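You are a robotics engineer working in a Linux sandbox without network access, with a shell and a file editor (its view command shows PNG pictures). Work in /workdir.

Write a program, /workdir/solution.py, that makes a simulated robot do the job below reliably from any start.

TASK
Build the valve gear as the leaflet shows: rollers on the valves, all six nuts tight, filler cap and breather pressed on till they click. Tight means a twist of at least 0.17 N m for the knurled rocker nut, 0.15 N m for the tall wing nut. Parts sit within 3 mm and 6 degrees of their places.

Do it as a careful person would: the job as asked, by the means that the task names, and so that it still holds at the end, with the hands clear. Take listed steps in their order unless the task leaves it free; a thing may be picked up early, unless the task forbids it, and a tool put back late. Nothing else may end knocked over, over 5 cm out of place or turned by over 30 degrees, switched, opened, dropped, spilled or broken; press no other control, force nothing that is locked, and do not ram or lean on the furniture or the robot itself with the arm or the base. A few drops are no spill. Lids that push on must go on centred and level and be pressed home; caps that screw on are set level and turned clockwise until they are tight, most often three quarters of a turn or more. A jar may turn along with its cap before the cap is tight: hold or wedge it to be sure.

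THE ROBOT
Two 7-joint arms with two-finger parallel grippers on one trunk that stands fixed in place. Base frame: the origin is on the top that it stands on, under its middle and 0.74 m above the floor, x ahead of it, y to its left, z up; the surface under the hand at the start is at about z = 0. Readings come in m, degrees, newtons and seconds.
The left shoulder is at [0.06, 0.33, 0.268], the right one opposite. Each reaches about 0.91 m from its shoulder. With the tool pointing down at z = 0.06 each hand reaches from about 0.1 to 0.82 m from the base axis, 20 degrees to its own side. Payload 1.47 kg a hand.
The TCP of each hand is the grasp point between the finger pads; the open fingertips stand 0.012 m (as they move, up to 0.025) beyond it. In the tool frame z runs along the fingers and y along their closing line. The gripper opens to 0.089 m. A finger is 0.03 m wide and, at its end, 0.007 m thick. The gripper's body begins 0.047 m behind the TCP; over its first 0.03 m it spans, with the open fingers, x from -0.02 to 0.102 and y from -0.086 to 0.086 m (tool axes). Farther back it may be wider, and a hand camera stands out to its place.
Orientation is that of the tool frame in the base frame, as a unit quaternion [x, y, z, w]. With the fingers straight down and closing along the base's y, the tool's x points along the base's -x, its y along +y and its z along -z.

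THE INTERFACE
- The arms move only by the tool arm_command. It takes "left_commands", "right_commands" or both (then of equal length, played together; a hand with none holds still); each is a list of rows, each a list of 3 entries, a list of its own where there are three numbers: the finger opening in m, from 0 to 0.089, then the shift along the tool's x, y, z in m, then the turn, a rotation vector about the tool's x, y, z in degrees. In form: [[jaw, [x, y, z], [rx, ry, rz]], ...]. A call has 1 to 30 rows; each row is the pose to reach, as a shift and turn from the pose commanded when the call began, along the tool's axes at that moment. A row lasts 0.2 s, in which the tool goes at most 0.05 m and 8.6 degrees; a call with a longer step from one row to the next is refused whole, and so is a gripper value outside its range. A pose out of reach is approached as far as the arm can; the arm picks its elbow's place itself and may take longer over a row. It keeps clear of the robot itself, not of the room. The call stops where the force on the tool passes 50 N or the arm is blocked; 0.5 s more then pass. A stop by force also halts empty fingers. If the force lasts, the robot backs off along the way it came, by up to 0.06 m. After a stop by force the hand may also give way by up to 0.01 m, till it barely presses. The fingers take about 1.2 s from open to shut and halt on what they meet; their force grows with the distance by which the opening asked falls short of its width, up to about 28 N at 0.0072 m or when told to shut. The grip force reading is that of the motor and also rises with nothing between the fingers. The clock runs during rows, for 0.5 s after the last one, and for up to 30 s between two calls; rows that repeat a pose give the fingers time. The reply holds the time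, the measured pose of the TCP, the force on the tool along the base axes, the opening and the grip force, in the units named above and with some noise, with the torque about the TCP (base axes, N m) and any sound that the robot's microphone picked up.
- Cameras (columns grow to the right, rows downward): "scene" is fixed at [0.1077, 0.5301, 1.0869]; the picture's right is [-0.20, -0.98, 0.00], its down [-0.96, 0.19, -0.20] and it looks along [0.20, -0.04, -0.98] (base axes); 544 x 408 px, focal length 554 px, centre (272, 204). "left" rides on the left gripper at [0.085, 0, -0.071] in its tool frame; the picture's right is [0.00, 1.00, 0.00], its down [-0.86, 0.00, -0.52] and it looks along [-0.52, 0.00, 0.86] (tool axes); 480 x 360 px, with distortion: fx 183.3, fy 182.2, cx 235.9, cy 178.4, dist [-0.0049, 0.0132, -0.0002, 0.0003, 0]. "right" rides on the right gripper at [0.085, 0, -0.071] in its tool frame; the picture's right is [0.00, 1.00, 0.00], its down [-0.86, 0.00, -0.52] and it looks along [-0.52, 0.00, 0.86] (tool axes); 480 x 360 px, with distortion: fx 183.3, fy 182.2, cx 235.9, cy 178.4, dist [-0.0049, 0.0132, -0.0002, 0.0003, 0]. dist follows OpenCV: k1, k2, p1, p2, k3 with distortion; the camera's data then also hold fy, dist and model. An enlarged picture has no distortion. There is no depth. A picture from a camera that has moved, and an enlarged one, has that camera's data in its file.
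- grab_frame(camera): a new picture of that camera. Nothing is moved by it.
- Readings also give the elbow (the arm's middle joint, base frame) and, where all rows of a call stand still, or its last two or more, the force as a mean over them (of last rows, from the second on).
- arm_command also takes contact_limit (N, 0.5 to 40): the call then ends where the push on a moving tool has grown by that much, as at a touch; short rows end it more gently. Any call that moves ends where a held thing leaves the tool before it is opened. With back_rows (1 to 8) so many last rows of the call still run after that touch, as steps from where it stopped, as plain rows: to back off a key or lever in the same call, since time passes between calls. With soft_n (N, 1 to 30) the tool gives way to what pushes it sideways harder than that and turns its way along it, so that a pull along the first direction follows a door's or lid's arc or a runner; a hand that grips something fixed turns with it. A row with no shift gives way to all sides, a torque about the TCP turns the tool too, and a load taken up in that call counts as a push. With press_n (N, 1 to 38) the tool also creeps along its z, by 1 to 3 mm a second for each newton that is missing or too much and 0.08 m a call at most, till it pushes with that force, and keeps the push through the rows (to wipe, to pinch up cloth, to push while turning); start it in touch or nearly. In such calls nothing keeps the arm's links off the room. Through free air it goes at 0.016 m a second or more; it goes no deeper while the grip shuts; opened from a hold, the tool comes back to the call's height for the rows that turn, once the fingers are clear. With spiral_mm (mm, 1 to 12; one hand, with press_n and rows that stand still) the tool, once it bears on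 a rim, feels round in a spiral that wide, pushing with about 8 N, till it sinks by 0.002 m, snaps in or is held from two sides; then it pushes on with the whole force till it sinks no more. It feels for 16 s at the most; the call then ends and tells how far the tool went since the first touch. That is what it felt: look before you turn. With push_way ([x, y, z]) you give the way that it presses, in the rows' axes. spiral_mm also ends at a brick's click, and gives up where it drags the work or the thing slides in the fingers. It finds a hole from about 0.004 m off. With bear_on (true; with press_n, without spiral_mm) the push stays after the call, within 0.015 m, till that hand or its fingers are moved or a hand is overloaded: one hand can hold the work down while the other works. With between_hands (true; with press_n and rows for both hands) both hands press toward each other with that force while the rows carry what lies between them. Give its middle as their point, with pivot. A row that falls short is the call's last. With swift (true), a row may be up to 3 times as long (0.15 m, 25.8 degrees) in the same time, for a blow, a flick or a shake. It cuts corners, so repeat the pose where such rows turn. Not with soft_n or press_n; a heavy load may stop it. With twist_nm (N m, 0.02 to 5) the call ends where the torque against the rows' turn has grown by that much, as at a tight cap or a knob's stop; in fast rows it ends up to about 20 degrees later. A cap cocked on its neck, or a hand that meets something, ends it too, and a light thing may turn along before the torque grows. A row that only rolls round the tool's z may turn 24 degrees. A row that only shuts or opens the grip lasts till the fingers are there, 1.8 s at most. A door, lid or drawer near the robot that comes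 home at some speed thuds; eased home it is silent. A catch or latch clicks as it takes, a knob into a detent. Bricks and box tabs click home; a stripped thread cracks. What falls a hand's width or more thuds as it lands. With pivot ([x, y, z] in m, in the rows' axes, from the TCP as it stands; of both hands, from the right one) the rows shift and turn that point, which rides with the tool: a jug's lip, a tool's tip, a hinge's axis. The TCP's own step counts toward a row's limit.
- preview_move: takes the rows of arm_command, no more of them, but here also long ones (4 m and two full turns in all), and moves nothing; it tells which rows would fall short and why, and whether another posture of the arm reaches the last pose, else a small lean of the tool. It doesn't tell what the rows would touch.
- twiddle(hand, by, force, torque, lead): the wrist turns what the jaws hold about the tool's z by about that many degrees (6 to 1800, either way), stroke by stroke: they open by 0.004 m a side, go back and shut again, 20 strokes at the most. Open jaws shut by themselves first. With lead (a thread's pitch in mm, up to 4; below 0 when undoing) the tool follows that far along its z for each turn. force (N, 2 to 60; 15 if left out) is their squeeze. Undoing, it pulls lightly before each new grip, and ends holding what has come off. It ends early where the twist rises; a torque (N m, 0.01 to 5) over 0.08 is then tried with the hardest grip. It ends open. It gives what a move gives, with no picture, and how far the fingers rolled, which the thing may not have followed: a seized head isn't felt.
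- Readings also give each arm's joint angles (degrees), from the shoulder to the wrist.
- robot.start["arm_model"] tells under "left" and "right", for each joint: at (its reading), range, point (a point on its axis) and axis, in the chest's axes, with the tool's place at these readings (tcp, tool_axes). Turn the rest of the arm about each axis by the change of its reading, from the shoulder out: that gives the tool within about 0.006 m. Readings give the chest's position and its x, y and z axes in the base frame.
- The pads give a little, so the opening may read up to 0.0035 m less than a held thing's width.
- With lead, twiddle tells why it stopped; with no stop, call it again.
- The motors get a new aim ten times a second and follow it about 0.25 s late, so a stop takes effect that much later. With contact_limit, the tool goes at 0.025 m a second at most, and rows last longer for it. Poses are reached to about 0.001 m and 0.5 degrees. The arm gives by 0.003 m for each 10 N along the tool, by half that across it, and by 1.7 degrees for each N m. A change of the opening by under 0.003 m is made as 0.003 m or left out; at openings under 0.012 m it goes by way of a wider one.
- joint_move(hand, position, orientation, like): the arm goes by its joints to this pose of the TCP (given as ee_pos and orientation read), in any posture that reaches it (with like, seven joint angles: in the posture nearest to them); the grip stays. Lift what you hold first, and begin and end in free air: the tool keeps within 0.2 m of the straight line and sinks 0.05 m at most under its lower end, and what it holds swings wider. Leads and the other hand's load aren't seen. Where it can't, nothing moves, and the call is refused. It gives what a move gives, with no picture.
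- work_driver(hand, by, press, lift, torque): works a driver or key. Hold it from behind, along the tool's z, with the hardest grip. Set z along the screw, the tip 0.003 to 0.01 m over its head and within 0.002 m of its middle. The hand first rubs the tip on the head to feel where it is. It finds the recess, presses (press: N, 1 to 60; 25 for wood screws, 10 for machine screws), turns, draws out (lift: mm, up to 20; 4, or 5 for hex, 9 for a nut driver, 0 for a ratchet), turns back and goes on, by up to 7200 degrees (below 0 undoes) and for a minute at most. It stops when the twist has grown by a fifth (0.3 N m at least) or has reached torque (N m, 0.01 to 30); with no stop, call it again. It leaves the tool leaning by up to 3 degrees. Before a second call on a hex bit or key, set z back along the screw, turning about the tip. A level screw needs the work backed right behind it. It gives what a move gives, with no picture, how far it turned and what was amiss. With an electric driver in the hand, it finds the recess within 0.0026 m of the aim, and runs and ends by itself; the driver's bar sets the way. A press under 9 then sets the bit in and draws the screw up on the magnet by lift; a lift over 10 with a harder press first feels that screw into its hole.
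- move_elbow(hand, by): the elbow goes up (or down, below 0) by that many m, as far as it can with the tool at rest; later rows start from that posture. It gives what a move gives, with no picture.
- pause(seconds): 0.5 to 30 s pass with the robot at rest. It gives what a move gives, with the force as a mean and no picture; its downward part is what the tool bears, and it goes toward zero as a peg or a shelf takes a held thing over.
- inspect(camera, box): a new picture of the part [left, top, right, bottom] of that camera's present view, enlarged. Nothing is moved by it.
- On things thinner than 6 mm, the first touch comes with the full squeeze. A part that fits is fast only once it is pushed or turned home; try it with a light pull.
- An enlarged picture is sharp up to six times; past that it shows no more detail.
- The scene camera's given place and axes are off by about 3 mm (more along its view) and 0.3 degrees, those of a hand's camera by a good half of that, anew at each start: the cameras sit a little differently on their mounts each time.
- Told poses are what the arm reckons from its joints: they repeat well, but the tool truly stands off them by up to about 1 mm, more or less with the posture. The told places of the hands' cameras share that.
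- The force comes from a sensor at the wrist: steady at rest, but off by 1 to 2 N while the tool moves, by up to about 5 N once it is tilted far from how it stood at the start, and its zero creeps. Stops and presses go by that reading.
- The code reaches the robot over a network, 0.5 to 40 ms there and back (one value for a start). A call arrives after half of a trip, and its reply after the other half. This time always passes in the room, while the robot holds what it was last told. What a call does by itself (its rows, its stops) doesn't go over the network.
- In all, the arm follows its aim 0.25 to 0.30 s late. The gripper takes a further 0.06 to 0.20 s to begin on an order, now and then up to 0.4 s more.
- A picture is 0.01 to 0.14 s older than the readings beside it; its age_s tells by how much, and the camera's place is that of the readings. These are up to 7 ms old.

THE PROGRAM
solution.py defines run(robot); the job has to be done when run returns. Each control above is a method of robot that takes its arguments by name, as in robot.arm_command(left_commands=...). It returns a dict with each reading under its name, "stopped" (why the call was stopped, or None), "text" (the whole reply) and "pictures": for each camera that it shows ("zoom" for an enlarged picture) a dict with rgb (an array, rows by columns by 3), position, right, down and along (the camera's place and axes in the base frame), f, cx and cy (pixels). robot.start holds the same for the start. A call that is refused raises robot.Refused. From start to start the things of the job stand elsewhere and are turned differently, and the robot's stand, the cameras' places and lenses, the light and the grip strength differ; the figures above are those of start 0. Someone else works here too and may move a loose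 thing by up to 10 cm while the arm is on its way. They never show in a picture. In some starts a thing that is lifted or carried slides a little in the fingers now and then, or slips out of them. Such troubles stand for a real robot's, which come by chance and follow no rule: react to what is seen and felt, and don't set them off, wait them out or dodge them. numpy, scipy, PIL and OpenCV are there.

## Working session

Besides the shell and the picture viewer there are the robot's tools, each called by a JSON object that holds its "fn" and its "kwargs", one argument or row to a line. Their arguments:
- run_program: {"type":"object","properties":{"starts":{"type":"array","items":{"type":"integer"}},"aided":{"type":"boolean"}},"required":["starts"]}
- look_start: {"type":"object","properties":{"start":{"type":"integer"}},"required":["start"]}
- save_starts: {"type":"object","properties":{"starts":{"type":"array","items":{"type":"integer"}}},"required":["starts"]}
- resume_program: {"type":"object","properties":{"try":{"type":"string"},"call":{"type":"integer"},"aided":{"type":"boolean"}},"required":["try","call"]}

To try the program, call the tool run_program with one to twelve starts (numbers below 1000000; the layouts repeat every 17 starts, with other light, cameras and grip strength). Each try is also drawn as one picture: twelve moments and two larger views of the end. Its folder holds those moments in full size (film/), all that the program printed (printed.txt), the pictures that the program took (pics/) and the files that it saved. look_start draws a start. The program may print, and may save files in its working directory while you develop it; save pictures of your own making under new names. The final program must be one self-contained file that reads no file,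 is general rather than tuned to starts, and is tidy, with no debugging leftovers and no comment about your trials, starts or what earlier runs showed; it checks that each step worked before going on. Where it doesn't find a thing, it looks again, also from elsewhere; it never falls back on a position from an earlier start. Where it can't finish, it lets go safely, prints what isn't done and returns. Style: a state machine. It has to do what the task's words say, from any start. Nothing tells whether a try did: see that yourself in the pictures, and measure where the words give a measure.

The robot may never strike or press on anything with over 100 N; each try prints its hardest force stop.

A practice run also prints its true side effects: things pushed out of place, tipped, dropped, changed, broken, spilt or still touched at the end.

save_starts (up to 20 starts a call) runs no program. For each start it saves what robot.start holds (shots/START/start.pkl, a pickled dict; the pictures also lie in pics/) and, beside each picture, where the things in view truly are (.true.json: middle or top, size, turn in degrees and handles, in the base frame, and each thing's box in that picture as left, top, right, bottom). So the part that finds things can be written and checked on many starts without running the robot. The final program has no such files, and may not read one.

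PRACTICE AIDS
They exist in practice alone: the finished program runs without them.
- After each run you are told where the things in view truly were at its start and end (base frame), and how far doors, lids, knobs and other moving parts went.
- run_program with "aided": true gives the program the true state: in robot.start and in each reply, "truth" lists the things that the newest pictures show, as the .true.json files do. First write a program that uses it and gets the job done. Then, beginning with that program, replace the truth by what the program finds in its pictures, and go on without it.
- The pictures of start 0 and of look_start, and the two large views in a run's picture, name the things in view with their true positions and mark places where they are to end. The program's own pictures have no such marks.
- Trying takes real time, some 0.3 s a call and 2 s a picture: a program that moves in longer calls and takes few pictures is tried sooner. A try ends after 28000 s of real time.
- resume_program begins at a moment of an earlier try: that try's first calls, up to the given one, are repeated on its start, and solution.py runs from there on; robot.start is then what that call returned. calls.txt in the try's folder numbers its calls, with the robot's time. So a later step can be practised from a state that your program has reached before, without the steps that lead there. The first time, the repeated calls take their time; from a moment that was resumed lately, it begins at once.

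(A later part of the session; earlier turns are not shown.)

```bash
cd /workdir; cat dev/src/30_tables.py; g() { sed -n "$2,$3p" runs/039_start$1/log.txt | grep -v "^known\|  swing\|CHOOSE\|IDENTIFY [0-9]\|  head <\|RECOVER\|  stroke\|   nip" | cut -c1-230; }; g 145 594 735 | grep -v "recognised\|preview" | head -70
```

```text
# ---------------------------------------------------------------- the things of the job (millimetres)
# A part's frame has its origin in the middle of its underside and z up as it is fitted.
# The station's frame is the head's: on the bench under its middle, the pushrods towards +x.

VALVES = (-60, -20, 20, 60)
END_STUDS = (-96, 96)
NUT_PITCH, NUT_THREAD, WING_PITCH = 1.25 * MM, 8 * MM, 1.0 * MM

ROD = Shape([drum(0, 0, 8, (4, 66), "steel"), drum(0, 0, 6.7, (1.1, 68.9), "steel"), drum(0, 0, 3.9, (0, 70), "steel")],
            has_shaft=True)
GUIDE = Shape([slab(0, 0, 16, 58, (0, 10), "cream", 4.2)],
              [(0, y, z, 9, side) for y in (-20, 20) for z, side in ((0, -1), (10, 1))])
ROCKER = Shape([block((-21, 30.5), (-7.5, 7.5), (6.2, 16), "gold", 2.5),
                *(block((-9.5, 9.5), (s * 7.5, s * 10.2), (0, 16), "gold") for s in (-1, 1)),
                *(block((-29.5, -21), (s * 4.5, s * 7.5), (6.8, 15.3), "gold") for s in (-1, 1)),
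                moved(shift(-25 * MM, 0, 11 * MM) @ turn(X, 90), drum(0, 0, 10, (-4.3, 4.3), "steel")),
                drum(25, 0, 8.2, (16, 19), "black")],
               [(0, 0, 16, 8.6, 1), (0, 0, 6.2, 8.6, -1)])
NUT = Shape([drum(0, 0, 22, (4, 14.8), "black"), drum(0, 0, 13.5, (0, 4), "black")],
            [(0, 0, 14.8, 9.3, 1), (0, 0, 0, 9, -1)], 1.2)
GASKET = Shape([*(block((s * 38.8, s * 47), (-76, 76), (0, 4), "cork") for s in (-1, 1)),
                *(block((-47, 47), (s * 76, s * 106), (0, 4), "cork") for s in (-1, 1))],
               [(0, y, z, 7, side) for y in END_STUDS for z, side in ((0, -1), (4, 1))], 2.5)
COVER = Shape([*(block((-47, 47), (s * 76.3, s * 106), (0, 4.4), "red") for s in (-1, 1)),
               *(block((s * 39.5, s * 47), (-76.3, 76.3), (0, 4.4), "red") for s in (-1, 1)),
               slab(0, 0, 84, 158, (5, 62), "clear"),
               *(block((s * 38, s * 43), (-79.8, 79.8), (59, 61.3), "red") for s in (-1, 1)),
               *(block((-38, 38), (s * 74.5, s * 79.8), (59, 61.3), "red") for s in (-1, 1)),
               drum(0, 0, 27.6, (63, 84.3), "red"),
               drum(0, -52, 19.7, (62, 64), "red"), drum(0, -52, 11.6, (64, 74.2), "red")],
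              [(0, y, 4.4, 7, 1) for y in END_STUDS] + [(0, 0, 84.3, 20, 1)], 2.5)
WING_NUT = Shape([drum(0, 0, 9.8, (22.5, 65), "steel"), drum(0, 0, 14, (0, 22.5), "steel"),
                  slab(0, 0, 37.5, 7.7, (65, 77), "steel", 2.5)], has_shaft=True)
CAP = Shape([drum(0, 0, 37.4, (1.5, 14.7), "yellow"), drum(0, 0, 34, (0, 1.5), "yellow")], [(0, 0, 0, 28, -1)])
BREATHER = Shape([drum(0, 0, 18.2, (0, 12), "black"), drum(0, 0, 27, (12, 28.4), "blue"),
                  drum(0, 0, 28.4, (28.4, 30.4), "steel"), drum(0, 0, 23.8, (32, 32.5), "steel")])

HEAD = Shape([slab(0, 0, 125, 233, (0, 5.5), "dark", 6), slab(0, 0, 96, 214, (5.5, 42.5), "dark", 8),
              slab(0, 0, 96, 214, (42.5, 50), "cream", 8),
              *(slab(0, y, 14.7, 14.7, (50, 83.8), "steel") for y in VALVES),
              *(drum(0, y, 8, (83.8, 106), "steel") for y in VALVES),
              *(drum(-25, y, 19.3, (50, 77), "blue") for y in VALVES),
              *(drum(-25, y, 21, (77, 79), "black") for y in VALVES),
              *(drum(-25, y, 6.5, (79, 83.2), "steel") for y in VALVES),
              *(drum(0, y, 5.6, (50, 74.3), "steel") for y in END_STUDS)],
             [(25, y, 50, 8.4, 1) for y in VALVES], 2.5)
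HOLDER = Shape([slab(0, -222, 124, 156, (0, 22), "dark", 4)], step=3)
TRAY = Shape([slab(5.5, 221.7, 139, 155.5, (0, 4), "dark", 4),
              *(slab(37.2, 222 + y, 53.7, 14.2, (4, 13.7), "cream") for y in VALVES),
              *(drum(37.2, 222 + y, 6.2, (13.7, 21), "steel") for y in VALVES),
              *(drum(-34, 222 + y, 6.2, (4, 11), "steel") for y in VALVES)], step=2.5)
RACK = Shape([slab(160.2, 185, 107.5, 223.5, (0, 4), "dark", 4),
              *(slab(160.2, 186 + y, 104.5, 10.5, (4, 11.5), "cream") for y in (-86, 86)),
              *(drum(160.2, 186 + y, 5.2, (4, 18), "steel") for y in END_STUDS)], step=2.5)
STATION = Shape(HEAD.list + HOLDER.list + TRAY.list, step=4)
LEAFLET = Shape([moved(turn(Y, 25), block((0, 6), (-219, 219), heights, "cream"))
                 for heights in ((0, 30), (30, 60), (60, 110), (110, 190), (190, 310))], step=10)
NEIGHBOURS = Shape([block((-70, 230), (-1100, -350), (0, 60), "dark"),
                    *(moved(shift(0.235, -0.72) @ turn(Y, 25), block((0, 6), (-380, 380), heights, "cream"))
                      for heights in ((0, 110), (110, 310)))], step=15)
BENCH_TOP = ((-0.34, -0.322), (0.36, 0.353))  # the corners (m) of this station's share of the bench
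WALL = shift(0.41)


@dataclass(eq=False)
class Grip:
    """Where the pads can pinch a part (mm): the middle of the closing line, the width there, the turns that take y
    to that line, and how far the fingertips may reach past it. A grip that costs 1 only serves to move the part."""
    middle: tuple
    width: float
    ways: list
    depth: float
    cost: float = 0.0


@dataclass(eq=False)
class Kind:
    """A kind of part and how it is fitted."""
    name: str
    shape: Shape
    tint: str
    seats: list  # where such parts are fitted, in the station's frame
    entry: float  # how high above its seat it meets the rim of its hole or the tip of its stud
    grips: list
    rests: list  # the ways it can lie
    leans: tuple  # by how many degrees it may lean on something
    twins: tuple = ()  # turns that leave it as it was
    is_round: bool = False
    homes: list = field(default_factory=list)  # where such parts stand ready, if they have a stand
    slant: float = 0.0  # how far the tool may lean from the part's axis while fitting it
    fall: float = 0.0  # how far above its seat the fingers have to let go
    rolls: tuple = (0,)  # by how many degrees it may tip between the pads
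    leeway: int = 0  # the gap (mm) that the open fingers keep from other things at the seat
    plain: float = 0.5  # the share of its edges that show when it is there
    plain_fallen: float = 0.5  # the same when it lies on its side
    fastening: str = ""
    torque: float = 0.0

    @property
    def is_small(self):
        return self.shape.reach < 0.05

    @property
    def spins(self):
        """Whether it may be fitted turned any way about its own axis."""
        return self.is_round or self.torque > 0


def places(x, ys, z):
    return [shift(x * MM, y * MM, z * MM) for y in ys]


UPRIGHT, ON_SIDE, OTHER_SIDE, OVERTURNED = (turn(X, a) for a in (0, 90, -90, 180))
HALF_TURN = turn(Z, 180)
ANY_WAY, EITHER_WAY = [UPRIGHT, ON_SIDE, OVERTURNED], (HALF_TURN, OVERTURNED, HALF_TURN @ OVERTURNED)
ALL_ROUND = [turn(Z, a) for a in range(0, 360, 15)]
ACROSS_X, ACROSS_Y, ACROSS_Z = ALL_ROUND[6::12], ALL_ROUND[::12], [ON_SIDE, OTHER_SIDE]

RODS = Kind("pushrod", ROD, "steel", places(25, VALVES, 14), 0.036,
            [Grip((0, 0, z), 8, ALL_ROUND, 8) for z in (62, 8)] + [Grip((0, 0, 35), 70, ACROSS_Z, 3.5, 1)],
            [ON_SIDE], (10, 20), (OVERTURNED,), True,
            homes=places(36, (-281, -241, -201, -161), 4), slant=57, plain=0.35, plain_fallen=0.42)
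GUIDES = Kind("pushrod guide", GUIDE, "cream", places(25, (-40, 40), 50), 0.034,
              [Grip((0, 0, 5), 58, ACROSS_Y, 3), Grip((0, 0, 5), 16, ACROSS_X, 3, 0.5),
               Grip((0, 0, 5), 10, ACROSS_Z, 6, 1)], [UPRIGHT, turn(Y, 90)], (18,), EITHER_WAY, slant=23)
ROCKERS = Kind("rocker", ROCKER, "gold", places(0, VALVES, 77.8), 0.0232,
               [Grip((0, 0, 10), 20.4, ACROSS_Y, 6), Grip((0.5, 0, 11), 60, ACROSS_X, 7, 1),
                Grip((0, 0, 11), 15, ACROSS_Y, 7, 1), Grip((0, 0, 8), 16, ACROSS_Z, 7, 1)],
               ANY_WAY + [OTHER_SIDE], (18,), slant=34)
NUTS = Kind("knurled nut", NUT, "black", places(0, VALVES, 94), 0.013,
            [Grip((0, 0, 9.5), 22, ALL_ROUND, 3.5), Grip((0, 0, 7.4), 14.8, ACROSS_Z, 7, 1)],
            ANY_WAY, (20, 40), is_round=True, fastening="twiddle", torque=0.17)
GASKETS = Kind("gasket", GASKET, "cork", places(0, [0], 50), 0.025,
               [Grip((x, 0, 2), 8.2, ACROSS_X, 3) for x in (-42.9, 42.9)], [UPRIGHT], (8, 20), EITHER_WAY,
               fall=0.016, rolls=(0, -6, 6, -13, 13, -21, 21), leeway=-2, plain=0.47)
COVERS = Kind("cover", COVER, "red", places(0, [0], 54), 0.021,
              [Grip((0, 0, 76), 27.6, ALL_ROUND, 8)], [UPRIGHT], (8,), slant=12, plain=0.4)
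WING_NUTS = Kind("wing nut", WING_NUT, "steel", places(0, END_STUDS, 58.4), 0.0166,
                 [Grip((0, 0, 73), 7.7, ACROSS_Y, 7), Grip((0, 0, 40), 9.8, ALL_ROUND, 7, 1),
                  Grip((0, 0, 14), 14, ALL_ROUND, 7, 1), Grip((0, 0, 38.5), 77, ACROSS_Z, 5, 1)],
                 [UPRIGHT, ON_SIDE], (10, 20), (HALF_TURN,), homes=places(-36, (-276, -166), 22),
                 plain=0.35, plain_fallen=0.48, fastening="strokes", torque=0.15)
BREATHERS = Kind("breather", BREATHER, "cream", places(0, [-52], 118.4), 0.011,
                 [Grip((0, 0, 23), 27, ALL_ROUND, 8), Grip((0, 0, 16.25), 32.5, ACROSS_Z, 7, 1)],
                 ANY_WAY, (15, 30), is_round=True, fastening="press")
CAPS = Kind("filler cap", CAP, "yellow", places(0, [0], 130.4), 0.009,
            [Grip((0, 0, 8.5), 37.4, ALL_ROUND, 5), Grip((0, 0, 7.35), 14.7, ACROSS_Z, 9, 1)],
            ANY_WAY, (15,), is_round=True, fastening="press")
LEAFLET_ORDER = (RODS, GUIDES, ROCKERS, NUTS, GASKETS, COVERS, WING_NUTS, BREATHERS, CAPS)


# ---------------------------------------------------------------- the gripper (tool frame)

CAMERA = pose((0.085, 0, -0.071), spin(Y * -31.2) @ spin(Z * 90))
WIDEST = 0.089


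def fingertip(opening):
    """How far the fingertips stand beyond the TCP."""
    return np.sqrt(0.055 ** 2 - (opening / 2 - 0.009) ** 2) - 0.03


def strut(a, b, width, thickness):
    """A link of the gripper between two points (y, z)."""
    (ya, za), (yb, zb) = a, b
    lean = np.degrees(np.arctan2(ya - yb, zb - za))
    return moved(shift(0, ya * MM, za * MM) @ turn(X, lean),
                 slab(0, 0, width, thickness, (-4, span(a, b) + 4), "black"))


@lru_cache(maxsize=None)
def gripper(opening_mm, shut_to_mm=None):
    """The gripper's solids; with shut_to_mm, all that its fingers sweep while they shut that far."""
    half, inner = opening_mm / 2, (opening_mm if shut_to_mm is None else shut_to_mm) / 2
    tip = fingertip(2 * inner * MM) / MM
    solids = [block((-24, 35), (-54, 54), (-150, -46), "steel"), block((-58, -24), (-35, 35), (-150, -78), "black"),
              drum(0, 0, 90, (-290, -150), "steel"), block((66, 103), (-20, 20), (-112, -54), "clear"),
              block((35, 70), (-20, 20), (-150, -95), "clear")]
    for s in (-1, 1):
        solids += [block((-15, 15), (s * inner, s * (half + 7)), (tip - 38, tip), "black"),
                   block((-8, 8), (s * (half + 7), s * (half + 13.5)), (tip - 45, tip - 10), "black"),
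                   strut((s * (half + 8), tip - 44), (s * (half + 44), tip - 68), 22, 16),
                   strut((s * (half + 8), tip - 44), (s * 20, -68), 26, 12)]
    return Solids.of(solids)


@lru_cache(maxsize=None)
def gripper_points(opening_mm, shut_to_mm):
    """Points (as columns) all over the gripper as it shuts, closest together on the fingers."""
    solids, points = gripper(opening_mm, shut_to_mm), []
    for frame, half in zip(solids.frames, solids.half):
        behind = max(0.0, -frame[2, 3] - 0.01)
        half = half + min(0.1 * behind, 2 * MM)
        ranges = [np.linspace(-h, h, 2 + int(2 * h / (4 * MM + 0.05 * behind))) for h in half]
        grid = np.stack(np.meshgrid(*ranges), -1).reshape(-1, 3)
        points.append(carry(frame, grid[(np.abs(grid) == half).any(1)]))
    points = np.vstack(points)
    return columns(points[solids.distance(points) < 8 * MM])
TROUBLE PICK the wing nut did not come up
  holding 0.0  (399.4,297.6,57.6) yaw 109.1 tilt 33.9v
  examined wing nut [1204, 1206] <(378.2,349.7,7.2) yaw 21.9 tilt 86.3v m484 e0.63 t0.92> from (368.7,347.9,6.7) yaw 33.7 tilt 89.5v
  third view 1208 <(378.3,349.5,8.0) yaw 21.6 tilt 86.2v m675 e0.61 t0.90>
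2252 cpu277 MEASURE 3 wing nut
2252 cpu277 PLAN 3 wing nut
  plan move (383.0,335.1,27.7) yaw -68.2 tilt 4.9v G (0.0,19.0,13.9) yaw -93.0 tilt 90.0v w 0.014 open 0.026000000000000002 1.1 9.5
2252 cpu278 PICK 3 wing nut
  pre-grasp 1211 <(379.1,348.6,9.6) yaw 21.9 tilt 86.2v m258 e0.68 t0.94> [ 0.8 -0.9 -0.2]
  gripped 0.014 [1.  0.7 0.1] [-0.1 -0.1  0.4]
  true 
  hold 1218 <(378.4,349.3,63.6) yaw 21.8 tilt 86.3v m144 e0.30 t0.96> [-0.4  0.1  0.5] [-0.   0.1  0. ] <(377.5,351.0,61.3) yaw 22.8 tilt 86.7v m169 e0.34 t1.00> [-2.2  0.5  3. ] [-4.1  0.5 -0.7]
2266 cpu278 LAY_DOWN 3 wing nut
  laid (372.3,416.6,7.7) yaw 30.0 tilt 89.9v [1.2 0.7 0.5]
2302 cpu302 MEASURE 3 wing nut
  examined wing nut [1276, 1278] <(371.6,416.2,6.8) yaw 29.6 tilt 85.8v m498 e0.66 t0.90> from (372.3,416.6,7.0) yaw 30.0 tilt 90.0v
  third view 1280 <(371.7,416.1,6.3) yaw 30.0 tilt 89.3v m712 e0.63 t0.90>
2310 cpu305 PLAN 3 wing nut
  plan move (396.7,372.7,29.8) yaw -60.0 tilt 34.4v G (0.0,23.1,49.8) yaw -90.0 tilt 56.3v w 0.009800000000000001 open 0.022 3.1 6.8
2310 cpu306 PICK 3 wing nut
  pre-grasp 1283 <(372.0,415.2,6.9) yaw 29.8 tilt 89.3v m192 e0.63 t0.83> [ 0.2 -0.9 -0.4]
  gripped 0.0108 [1.2 0.7 0.5] [-0.   0.2 -0.2]
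  true 
  hold 1290 <(372.0,415.5,61.4) yaw 29.5 tilt 89.4v m155 e0.63 t0.85> [ 0.3 -0.4  0.8] [ 0.1 -0.1  0.3] <(370.9,417.6,62.8) yaw 29.4 tilt 87.6v m181 e0.71 t0.87> [-2.5 -0.4  1.1] [ 0.4 -2.   0.2]
2323 cpu306 LAY_DOWN 3 wing nut
  laid (391.7,372.6,1.9) yaw -0.3 tilt 0.1 [ 1.   0.5 -0.4]
2339 cpu309 MEASURE 3 wing nut
  examined wing nut [1299, 1301] <(387.0,377.7,-13.5) yaw 106.3 tilt 0.1 m-36 e0.23 t0.37> from (391.6,372.6,0.0) yaw -0.3 tilt 0.0
  third view 1303 <(375.4,383.1,6.9) yaw 22.4 tilt 89.5v m501 e0.60 t0.86>
2350 cpu313 PLAN 3 wing nut
  plan move (391.5,344.3,29.8) yaw -67.7 tilt 34.2v G (0.0,23.0,41.8) yaw -90.0 tilt 56.3v w 0.009800000000000001 open 0.022 3.6 7.3
2350 cpu314 PICK 3 wing nut
  pre-grasp 1306 <(376.0,382.1,6.8) yaw 21.7 tilt 89.4v m210 e0.64 t0.85> [ 0.5 -1.  -0.4]
  gripped 0.0112 [1.1 0.9 0.9] [0.1 0.4 0.4]
  true 
  hold 1313 <(376.6,382.3,61.4) yaw 21.0 tilt 89.3v m162 e0.62 t0.88> [ 0.1 -0.6  0.6] [ 0.2 -0.2  0.7] <(375.1,384.5,59.8) yaw 21.7 tilt 89.6v m196 e0.72 t0.91> [-1.1  0.   3.3] [-0.5  0.1  0.3]
2364 cpu315 LAY_DOWN 3 wing nut
  laid (391.3,342.6,2.4) yaw 0.3 tilt 0.1 [ 1.1  0.7 -0.7]
2379 cpu318 MEASURE 3 wing nut
  examined wing nut [1322, 1324] <(386.4,337.8,11.9) yaw 106.0 tilt 0.0 m-116 e0.14 t0.18> from (391.3,342.6,0.0) yaw 0.3 tilt 0.0
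  third view 1326 <(367.9,338.7,7.3) yaw 28.2 tilt 89.4v m410 e0.59 t0.86>
2389 cpu321 PLAN 3 wing nut
  plan move (391.5,294.6,29.8) yaw 118.2 tilt 34.3v G (0.0,23.0,49.8) yaw 90.0 tilt 56.3v w 0.009800000000000001 open 0.018000000000000002 4.6 11.2
2389 cpu322 PICK 3 wing nut
  pre-grasp 1332 <(367.9,340.2,6.6) yaw 28.2 tilt 89.4v m216 e0.67 t0.92> [ 0.   1.5 -0.7]
  gripped 0.0112 [1.3 1.2 0.7] [-0.3 -0.   0.4]
  true 
  hold 1339 <(367.7,340.0,60.3) yaw 28.2 tilt 89.2v m195 e0.68 t0.97> [-0.8  0.1  0.1] [-0.   0.1  0. ] <(367.7,340.0,61.8) yaw 28.3 tilt 88.1v m193 e0.68 t0.97> [ 0.1  0.1 -1.1] [2.  1.3 1.3]
2409 cpu323 LAY_DOWN 3 wing nut
  laid (371.5,416.6,6.0) yaw 30.0 tilt 89.9 [1.1 0.8 0. ]
2438 cpu340 MEASURE 3 wing nut
  examined wing nut [1396, 1398] <(372.0,415.9,7.0) yaw 30.0 tilt 89.5v m476 e0.64 t0.89> from (371.5,416.6,7.0) yaw 30.0 tilt 90.0
  third view 1400 <(372.1,416.1,7.3) yaw 29.7 tilt 88.8v m722 e0.63 t0.90>
2445 cpu342 PLAN 3 wing nut
  plan move (396.9,372.5,29.8) yaw -60.3 tilt 34.9v G (0.0,23.4,49.7) yaw -90.0 tilt 56.2v w 0.009800000000000001 open 0.022 3.2 7.1
2445 cpu343 PICK 3 wing nut
  pre-grasp 1405 <(372.8,415.6,7.2) yaw 29.5 tilt 88.7v m208 e0.67 t0.83> [ 0.7 -0.5 -0.2]
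  gripped 0.0108 [1.2 0.9 0.3] [-0.3  0.6  0.3]
  true 
  hold 1412 <(372.7,415.6,61.9) yaw 29.0 tilt 88.6v m168 e0.65 t0.89> [-0.5 -0.5  0.6] [ 0.1 -0.2  0.6] <(371.0,416.2,62.6) yaw 29.9 tilt 87.6v m185 e0.70 t0.90> [-2.1  0.6  0.8] [-0.9 -1.2  0.1]
2463 cpu343 LAY_DOWN 3 wing nut
  laid (391.9,373.4,1.5) yaw 0.4 tilt 0.3 [ 1.   0.4 -1. ]
2478 cpu346 MEASURE 3 wing nut
  examined wing nut [1421, 1423] <(387.1,378.1,-12.4) yaw 74.3 tilt 0.3 m-98 e0.15 t0.24> from (391.8,373.3,0.0) yaw 0.4 tilt 0.0
  third view 1425 <(385.2,392.0,8.5) yaw -23.7 tilt 86.8v m624 e0.70 t0.86>
2488 cpu349 PLAN 3 wing nut
  plan move (363.4,343.5,29.0) yaw 67.9 tilt 48.3v G (0.0,23.4,52.0) yaw 90.0 tilt 45.0v w 0.009800000000000001 open 0.022 4.1 8.2
2488 cpu350 PICK 3 wing nut
  pre-grasp 1430 <(385.3,391.9,9.0) yaw -23.6 tilt 86.8v m229 e0.71 t0.90> [ 0.1 -0.1  0.4]
  gripped 0.0108 [1.5 1.1 0.7] [-0.2 -0.1  0.3]
```

```bash
cd /workdir; g() { sed -n "$2,$3p" runs/039_start$1/log.txt | grep -v "^known\|CHOOSE\|IDENTIFY [0-9]\|  head <\|RECOVER\|  true" | cut -c1-230; }; echo 141; g 141 325 365; echo 146; g 146 125 150; echo 147; g 147 305 335
```

```text
141
  examined knurled nut [535, 539] <(181.5,377.8,0.7) yaw 12.6 tilt 0.2 m154 e0.75 t0.66> from (180.7,372.6,3.8) yaw -0.4 tilt 1.8
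1128 cpu111 PLAN 8 knurled nut
  preview (181.6,377.8,31.6) yaw -17.4 tilt 0.2v left hand would fall short: row 1 (row 1: joint 2, 4 at its end (1 is at the shoulder); short by 0.068 m and 95.0 degrees; another posture of the arm reaches the last pose)
  plan seat (181.6,377.8,31.6) yaw -17.4 tilt 0.2v G (-0.0,0.0,31.0) yaw -30.0 tilt 0.0v w 0.022 open 0.034 0.2 3.5
1128 cpu112 PICK 8 knurled nut
  swing (232.0,299.7,91.7) yaw 143.2 tilt 27.2v [-12. -42.  49. 169.  13.  63. 156.] -> (181.6,377.8,76.6) yaw -17.4 tilt 0.2v [ -66.  -45.   20.  145. -166.  -79.  108.] 2
  pre-grasp 550 <(182.3,377.8,0.7) yaw 12.5 tilt 0.1 m92 e0.69 t0.89> [0.8 0.1 0. ]
  gripped 0.0224 [ 0.  -0.7  1. ] [0.  0.  0.1]
  hold 558 <(181.8,377.7,56.0) yaw 12.4 tilt 0.4 m80 e0.58 t0.91> [-0.8  0.   0.4] [-0.   0.1  0. ] <(180.5,378.1,54.2) yaw 12.6 tilt 1.7 m93 e0.65 t0.95> [-2.2  0.1  2.2] [ 0.2  1.8 -0.2]
1154 cpu113 FIT 8 knurled nut
  hold 562 <(290.0,212.5,111.7) yaw -30.3 tilt 0.1 m73 e0.51 t0.94> [-0.2  0.1  0.5] [0.1 0.1 0. ] <(289.0,214.3,109.2) yaw -30.2 tilt 1.2 m86 e0.59 t0.97> [-2.3  0.   3. ] [ 0.5  1.2 -0. ]
  lowered to 7.3 [-0.3 -0.8  1.6] [0.12, 0.0, -0.01] stopped in row 8 (left hand): the force 
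1165 cpu113 FASTEN 8 knurled nut
  twiddle (290.1,212.8,131.6) yaw -17.2 tilt 0.2v 5.6 431.0 the arm has no room for the strokes  0.0228
TROUBLE FASTEN the knurled nut does not get tight
1226 cpu113 MEASURE 8 knurled nut
  swing (290.4,212.9,221.7) yaw 0.9 tilt 0.2v [  -1.  -12.   24.  130. -174.  -61. -159.] -> (258.7,232.1,221.6) yaw -16.4 tilt 7.3v [ 21. -48.  -1. 156.   5.  77.   4.] 2
  examined knurled nut [577, 579] <(290.6,212.6,101.1) yaw 15.9 tilt 2.9 m216 e0.79 t0.95> from (290.5,212.5,100.0) yaw -30.3 tilt 0.1
  third view 581 <(290.4,212.8,100.7) yaw 173.2 tilt 2.1 m312 e0.78 t0.92>
1246 cpu115 PLAN 8 knurled nut
  plan seat (290.2,212.5,131.7) yaw -6.8 tilt 0.0v G (0.0,0.0,31.0) yaw 180.0 tilt 0.0v w 0.022 open 0.034 0.0 0.5
1246 cpu116 PICK 8 knurled nut
  pre-grasp 584 <(290.6,212.3,100.7) yaw 173.1 tilt 0.0 m102 e0.71 t0.97> [ 0.4 -0.2 -0. ]
  gripped 0.0224 [ 0.2 -0.3  1.4] [-0.2  0.3  0.3]
1257 cpu117 FASTEN 8 knurled nut
  twiddle (290.4,212.3,129.7) yaw 172.8 tilt 0.6v 4.3 540.0 None  0.0343
  twiddle (289.9,212.6,128.4) yaw 172.5 tilt 0.5v 3.0 540.0 None  0.0343
  twiddle (290.0,212.3,126.5) yaw 172.4 tilt 1.0v 1.1 540.0 None  0.0343
  twiddle (290.2,212.5,126.0) yaw -83.4 tilt 1.0v 0.6 128.0 the twist at the wrist rose to the torque asked for  0.0343
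1395 cpu117 CHECK 8 knurled nut
  check [601] <(290.3,212.8,92.8) yaw 173.6 tilt 1.5 m93 e0.64 t0.97> [ 0.1  0.3 -1.2] 
1395 cpu117 MEASURE 7 knurled nut
  examined knurled nut [603, 605] <(365.7,185.7,1.0) yaw -0.5 tilt 0.0 m172 e0.76 t0.74> from (368.7,181.1,4.4) yaw 121.9 tilt 6.1
1399 cpu118 PLAN 7 knurled nut
  plan seat (365.7,185.7,31.9) yaw -0.5 tilt 0.0v G (0.0,0.0,31.0) yaw -0.0 tilt 0.0v w 0.022 open 0.034 0.0 0.5
146
  check [206] <(315.4,452.4,49.0) yaw -0.5 tilt 0.6 m48 e0.74 t0.34> [ 1.  -0.2 -1.3] 
284 cpu47 MEASURE 15 pushrod guide
  swing (95.8,491.6,128.8) yaw 0.9 tilt 12.8v [-50. -56. -32. 170. -22.  76. -57.] -> (53.4,511.8,99.5) yaw -48.4 tilt 27.9v [ -87.  -51.  -27.  159.    3.   83. -148.] 1
  examined pushrod guide [208, 212] <(137.1,464.7,-0.6) yaw 13.1 tilt 0.1 m468 e0.84 t0.84> from (136.8,464.0,-3.0) yaw 13.1 tilt 3.1
292 cpu49 PLAN 15 pushrod guide
  preview (137.0,464.7,23.3) yaw -166.9 tilt 0.1v left hand would fall short: row 1 (row 1: joint 4, 7 at its end (1 is at the shoulder); short by 0.02 m and 19.0 degrees; another posture of the arm reaches the last pose)
  plan seat (137.0,464.7,23.3) yaw -166.9 tilt 0.1v G (0.0,0.0,23.2) yaw 180.0 tilt 0.0v w 0.058 open 0.07 0.0 2.7
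292 cpu50 PICK 15 pushrod guide
  swing (53.5,511.6,99.0) yaw -48.3 tilt 27.9v [ -83.  -40.  -37.  170.   -1.   61. -154.] -> (137.0,464.7,68.3) yaw -166.9 tilt 0.1v [-107.  -40.   24.  142. -164.  -77.  -79.] 2
TROUBLE PICK the arm fell short by 0.182 m: stopped in row 3 (left hand): the arm was blocked (arm near the robot's body); the commanded pose is now the measured one
308 cpu51 MEASURE 15 pushrod guide
308 cpu51 PLAN 15 pushrod guide
  preview (137.0,464.7,23.3) yaw 13.1 tilt 0.1v left hand would fall short: row 1 (row 1: joint 5, 7 at its end (1 is at the shoulder); short by 0.073 m and 58.0 degrees; another posture of the arm reaches the last pose)
  plan seat (137.0,464.7,23.3) yaw 13.1 tilt 0.1v G (0.0,0.0,23.2) yaw -0.0 tilt 0.0v w 0.058 open 0.07 0.0 1.5
308 cpu52 PICK 15 pushrod guide
  swing (137.0,465.2,250.1) yaw -166.9 tilt 0.2v [-100.  -38.   21.  144. -166.  -72.  -74.] -> (137.0,464.7,68.3) yaw 13.1 tilt 0.1v [-107.  -38.   28.  151. -161.  -65.  100.] 1
  pre-grasp 228 <(137.0,464.6,-0.4) yaw 13.2 tilt 0.1 m225 e0.93 t0.70> [-0.1 -0.2 -0.4]
  gripped 0.058 [ 0.1 -0.4  0.5] [0.  0.2 0. ]
  hold 235 <(136.4,464.7,54.5) yaw 13.3 tilt 0.1 m83 e0.77 t0.28> [-0.8  0.1  0.3] [ 0.   0.  -0.1] <(136.1,464.6,54.1) yaw 13.5 tilt 0.2 m85 e0.78 t0.29> [-1.2  0.1  0.7] [-0.2 -0.  -0.4]
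326 cpu52 FIT 15 pushrod guide
  swing (137.2,465.0,78.0) yaw 13.6 tilt 0.0v [ -93.  -17.   26.  161. -167.  -35.  114.] -> (315.2,532.7,143.8) yaw 0.3 tilt 0.2v [  31.   11.  -78.  118. -167.  -60.  128.] 1
147
  examined knurled nut [510, 512] <(81.6,458.2,0.8) yaw -2.8 tilt 0.1 m190 e0.72 t0.88> from (83.3,459.7,2.9) yaw -132.7 tilt 5.3
941 cpu137 PLAN 9 knurled nut
  preview (81.6,458.2,31.8) yaw 42.2 tilt 0.1v left hand would fall short: row 1 (row 1: joint 2, 4 at its end (1 is at the shoulder); short by 0.017 m and 28.0 degrees; another posture of the arm reaches the last pose)
  plan seat (81.6,458.2,31.8) yaw 42.2 tilt 0.1v G (-0.0,0.0,31.0) yaw 45.0 tilt 0.0v w 0.022 open 0.034 0.3 5.1
941 cpu138 PICK 9 knurled nut
  swing (66.9,504.1,120.4) yaw -138.0 tilt 27.7v [-80. -51. -40. 171.  -6.  67. 119.] -> (81.6,458.2,76.8) yaw 42.2 tilt 0.1v [-125.  -45.   20.  145. -166.  -79.  109.] 2
  pre-grasp 521 <(82.4,460.0,0.7) yaw -2.8 tilt 0.1 m98 e0.72 t0.91> [ 0.8  1.8 -0.1]
  gripped 0.0227 [ 0.  -0.6  1.5] [ 0.  -0.2  0. ]
  hold 529 <(82.2,460.5,55.4) yaw -2.8 tilt 0.1 m82 e0.75 t0.70> [ 0.  -0.4  0.5] [-0.   0.1 -0. ] <(81.6,459.9,54.0) yaw -2.6 tilt 1.6 m95 e0.83 t0.73> [-0.8 -0.4  1.9] [-0.3  1.6 -0.2]
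967 cpu139 FIT 9 knurled nut
  swing (82.3,460.2,86.9) yaw 42.2 tilt 0.2v [-106.  -24.   18.  165. -168.  -38.  123.] -> (239.5,322.2,195.5) yaw 45.3 tilt 0.0v [ -96.  -69.   48.  154. -136.  -88.  149.] 1
TROUBLE FIT the arm fell short by 0.022 m: None
  holding 0.0227  (245.8,334.1,212.3) yaw 43.3 tilt 3.9v
978 cpu140 FIT 9 knurled nut
  hold 542 <(246.0,336.2,180.6) yaw -1.7 tilt 4.1 m95 e0.67 t0.94> [-0.2  0.3  0.3] [ 0.1  0.1 -0. ] <(245.9,336.2,180.1) yaw -1.5 tilt 5.8 m102 e0.72 t0.96> [-0.3  0.3  0.8] [ 0.4  2.  -0.3]
  swing (245.8,334.1,212.3) yaw 43.3 tilt 3.9v [ -79.  -53.   45.  148. -147.  -74.  168.] -> (239.3,322.4,195.8) yaw -89.7 tilt 0.3v [ 53. -33. -33. 147. 161. -63. 124.] 1
  hold 552 <(239.1,321.9,111.7) yaw -134.8 tilt 0.1 m87 e0.63 t0.93> [ 0.1 -0.1  0.3] [ 0.   0.1 -0. ] <(239.1,322.4,110.7) yaw -134.6 tilt 2.2 m95 e0.68 t0.95> [-0.3 -0.1  1.3] [ 0.   2.2 -0.2]
  lowered to 8.4 [-0.1 -0.6  1.1] [0.1, 0.02, 0.01] stopped in row 9 (left hand): the force 
999 cpu142 FASTEN 9 knurled nut
  twiddle (240.3,322.5,131.0) yaw 90.2 tilt 0.7v 4.9 540.0 None  0.0348
  twiddle (240.6,322.5,129.4) yaw 89.8 tilt 1.1v 3.3 540.0 None  0.0348
  twiddle (241.1,322.4,127.1) yaw 89.8 tilt 2.0v 1.0 540.0 None  0.0348
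  twiddle (241.1,322.0,125.7) yaw 89.3 tilt 2.5v -0.3 540.0 None  0.0345
  twiddle (241.0,322.2,125.7) yaw 83.7 tilt 2.2v -0.4 1.0 the twist at the wrist rose to the torque asked for  0.0345
1168 cpu142 CHECK 9 knurled nut
  check [570] <(240.6,323.4,94.8) yaw -136.0 tilt 2.7 m107 e0.73 t0.99> [1.3 0.9 0.8] 
```

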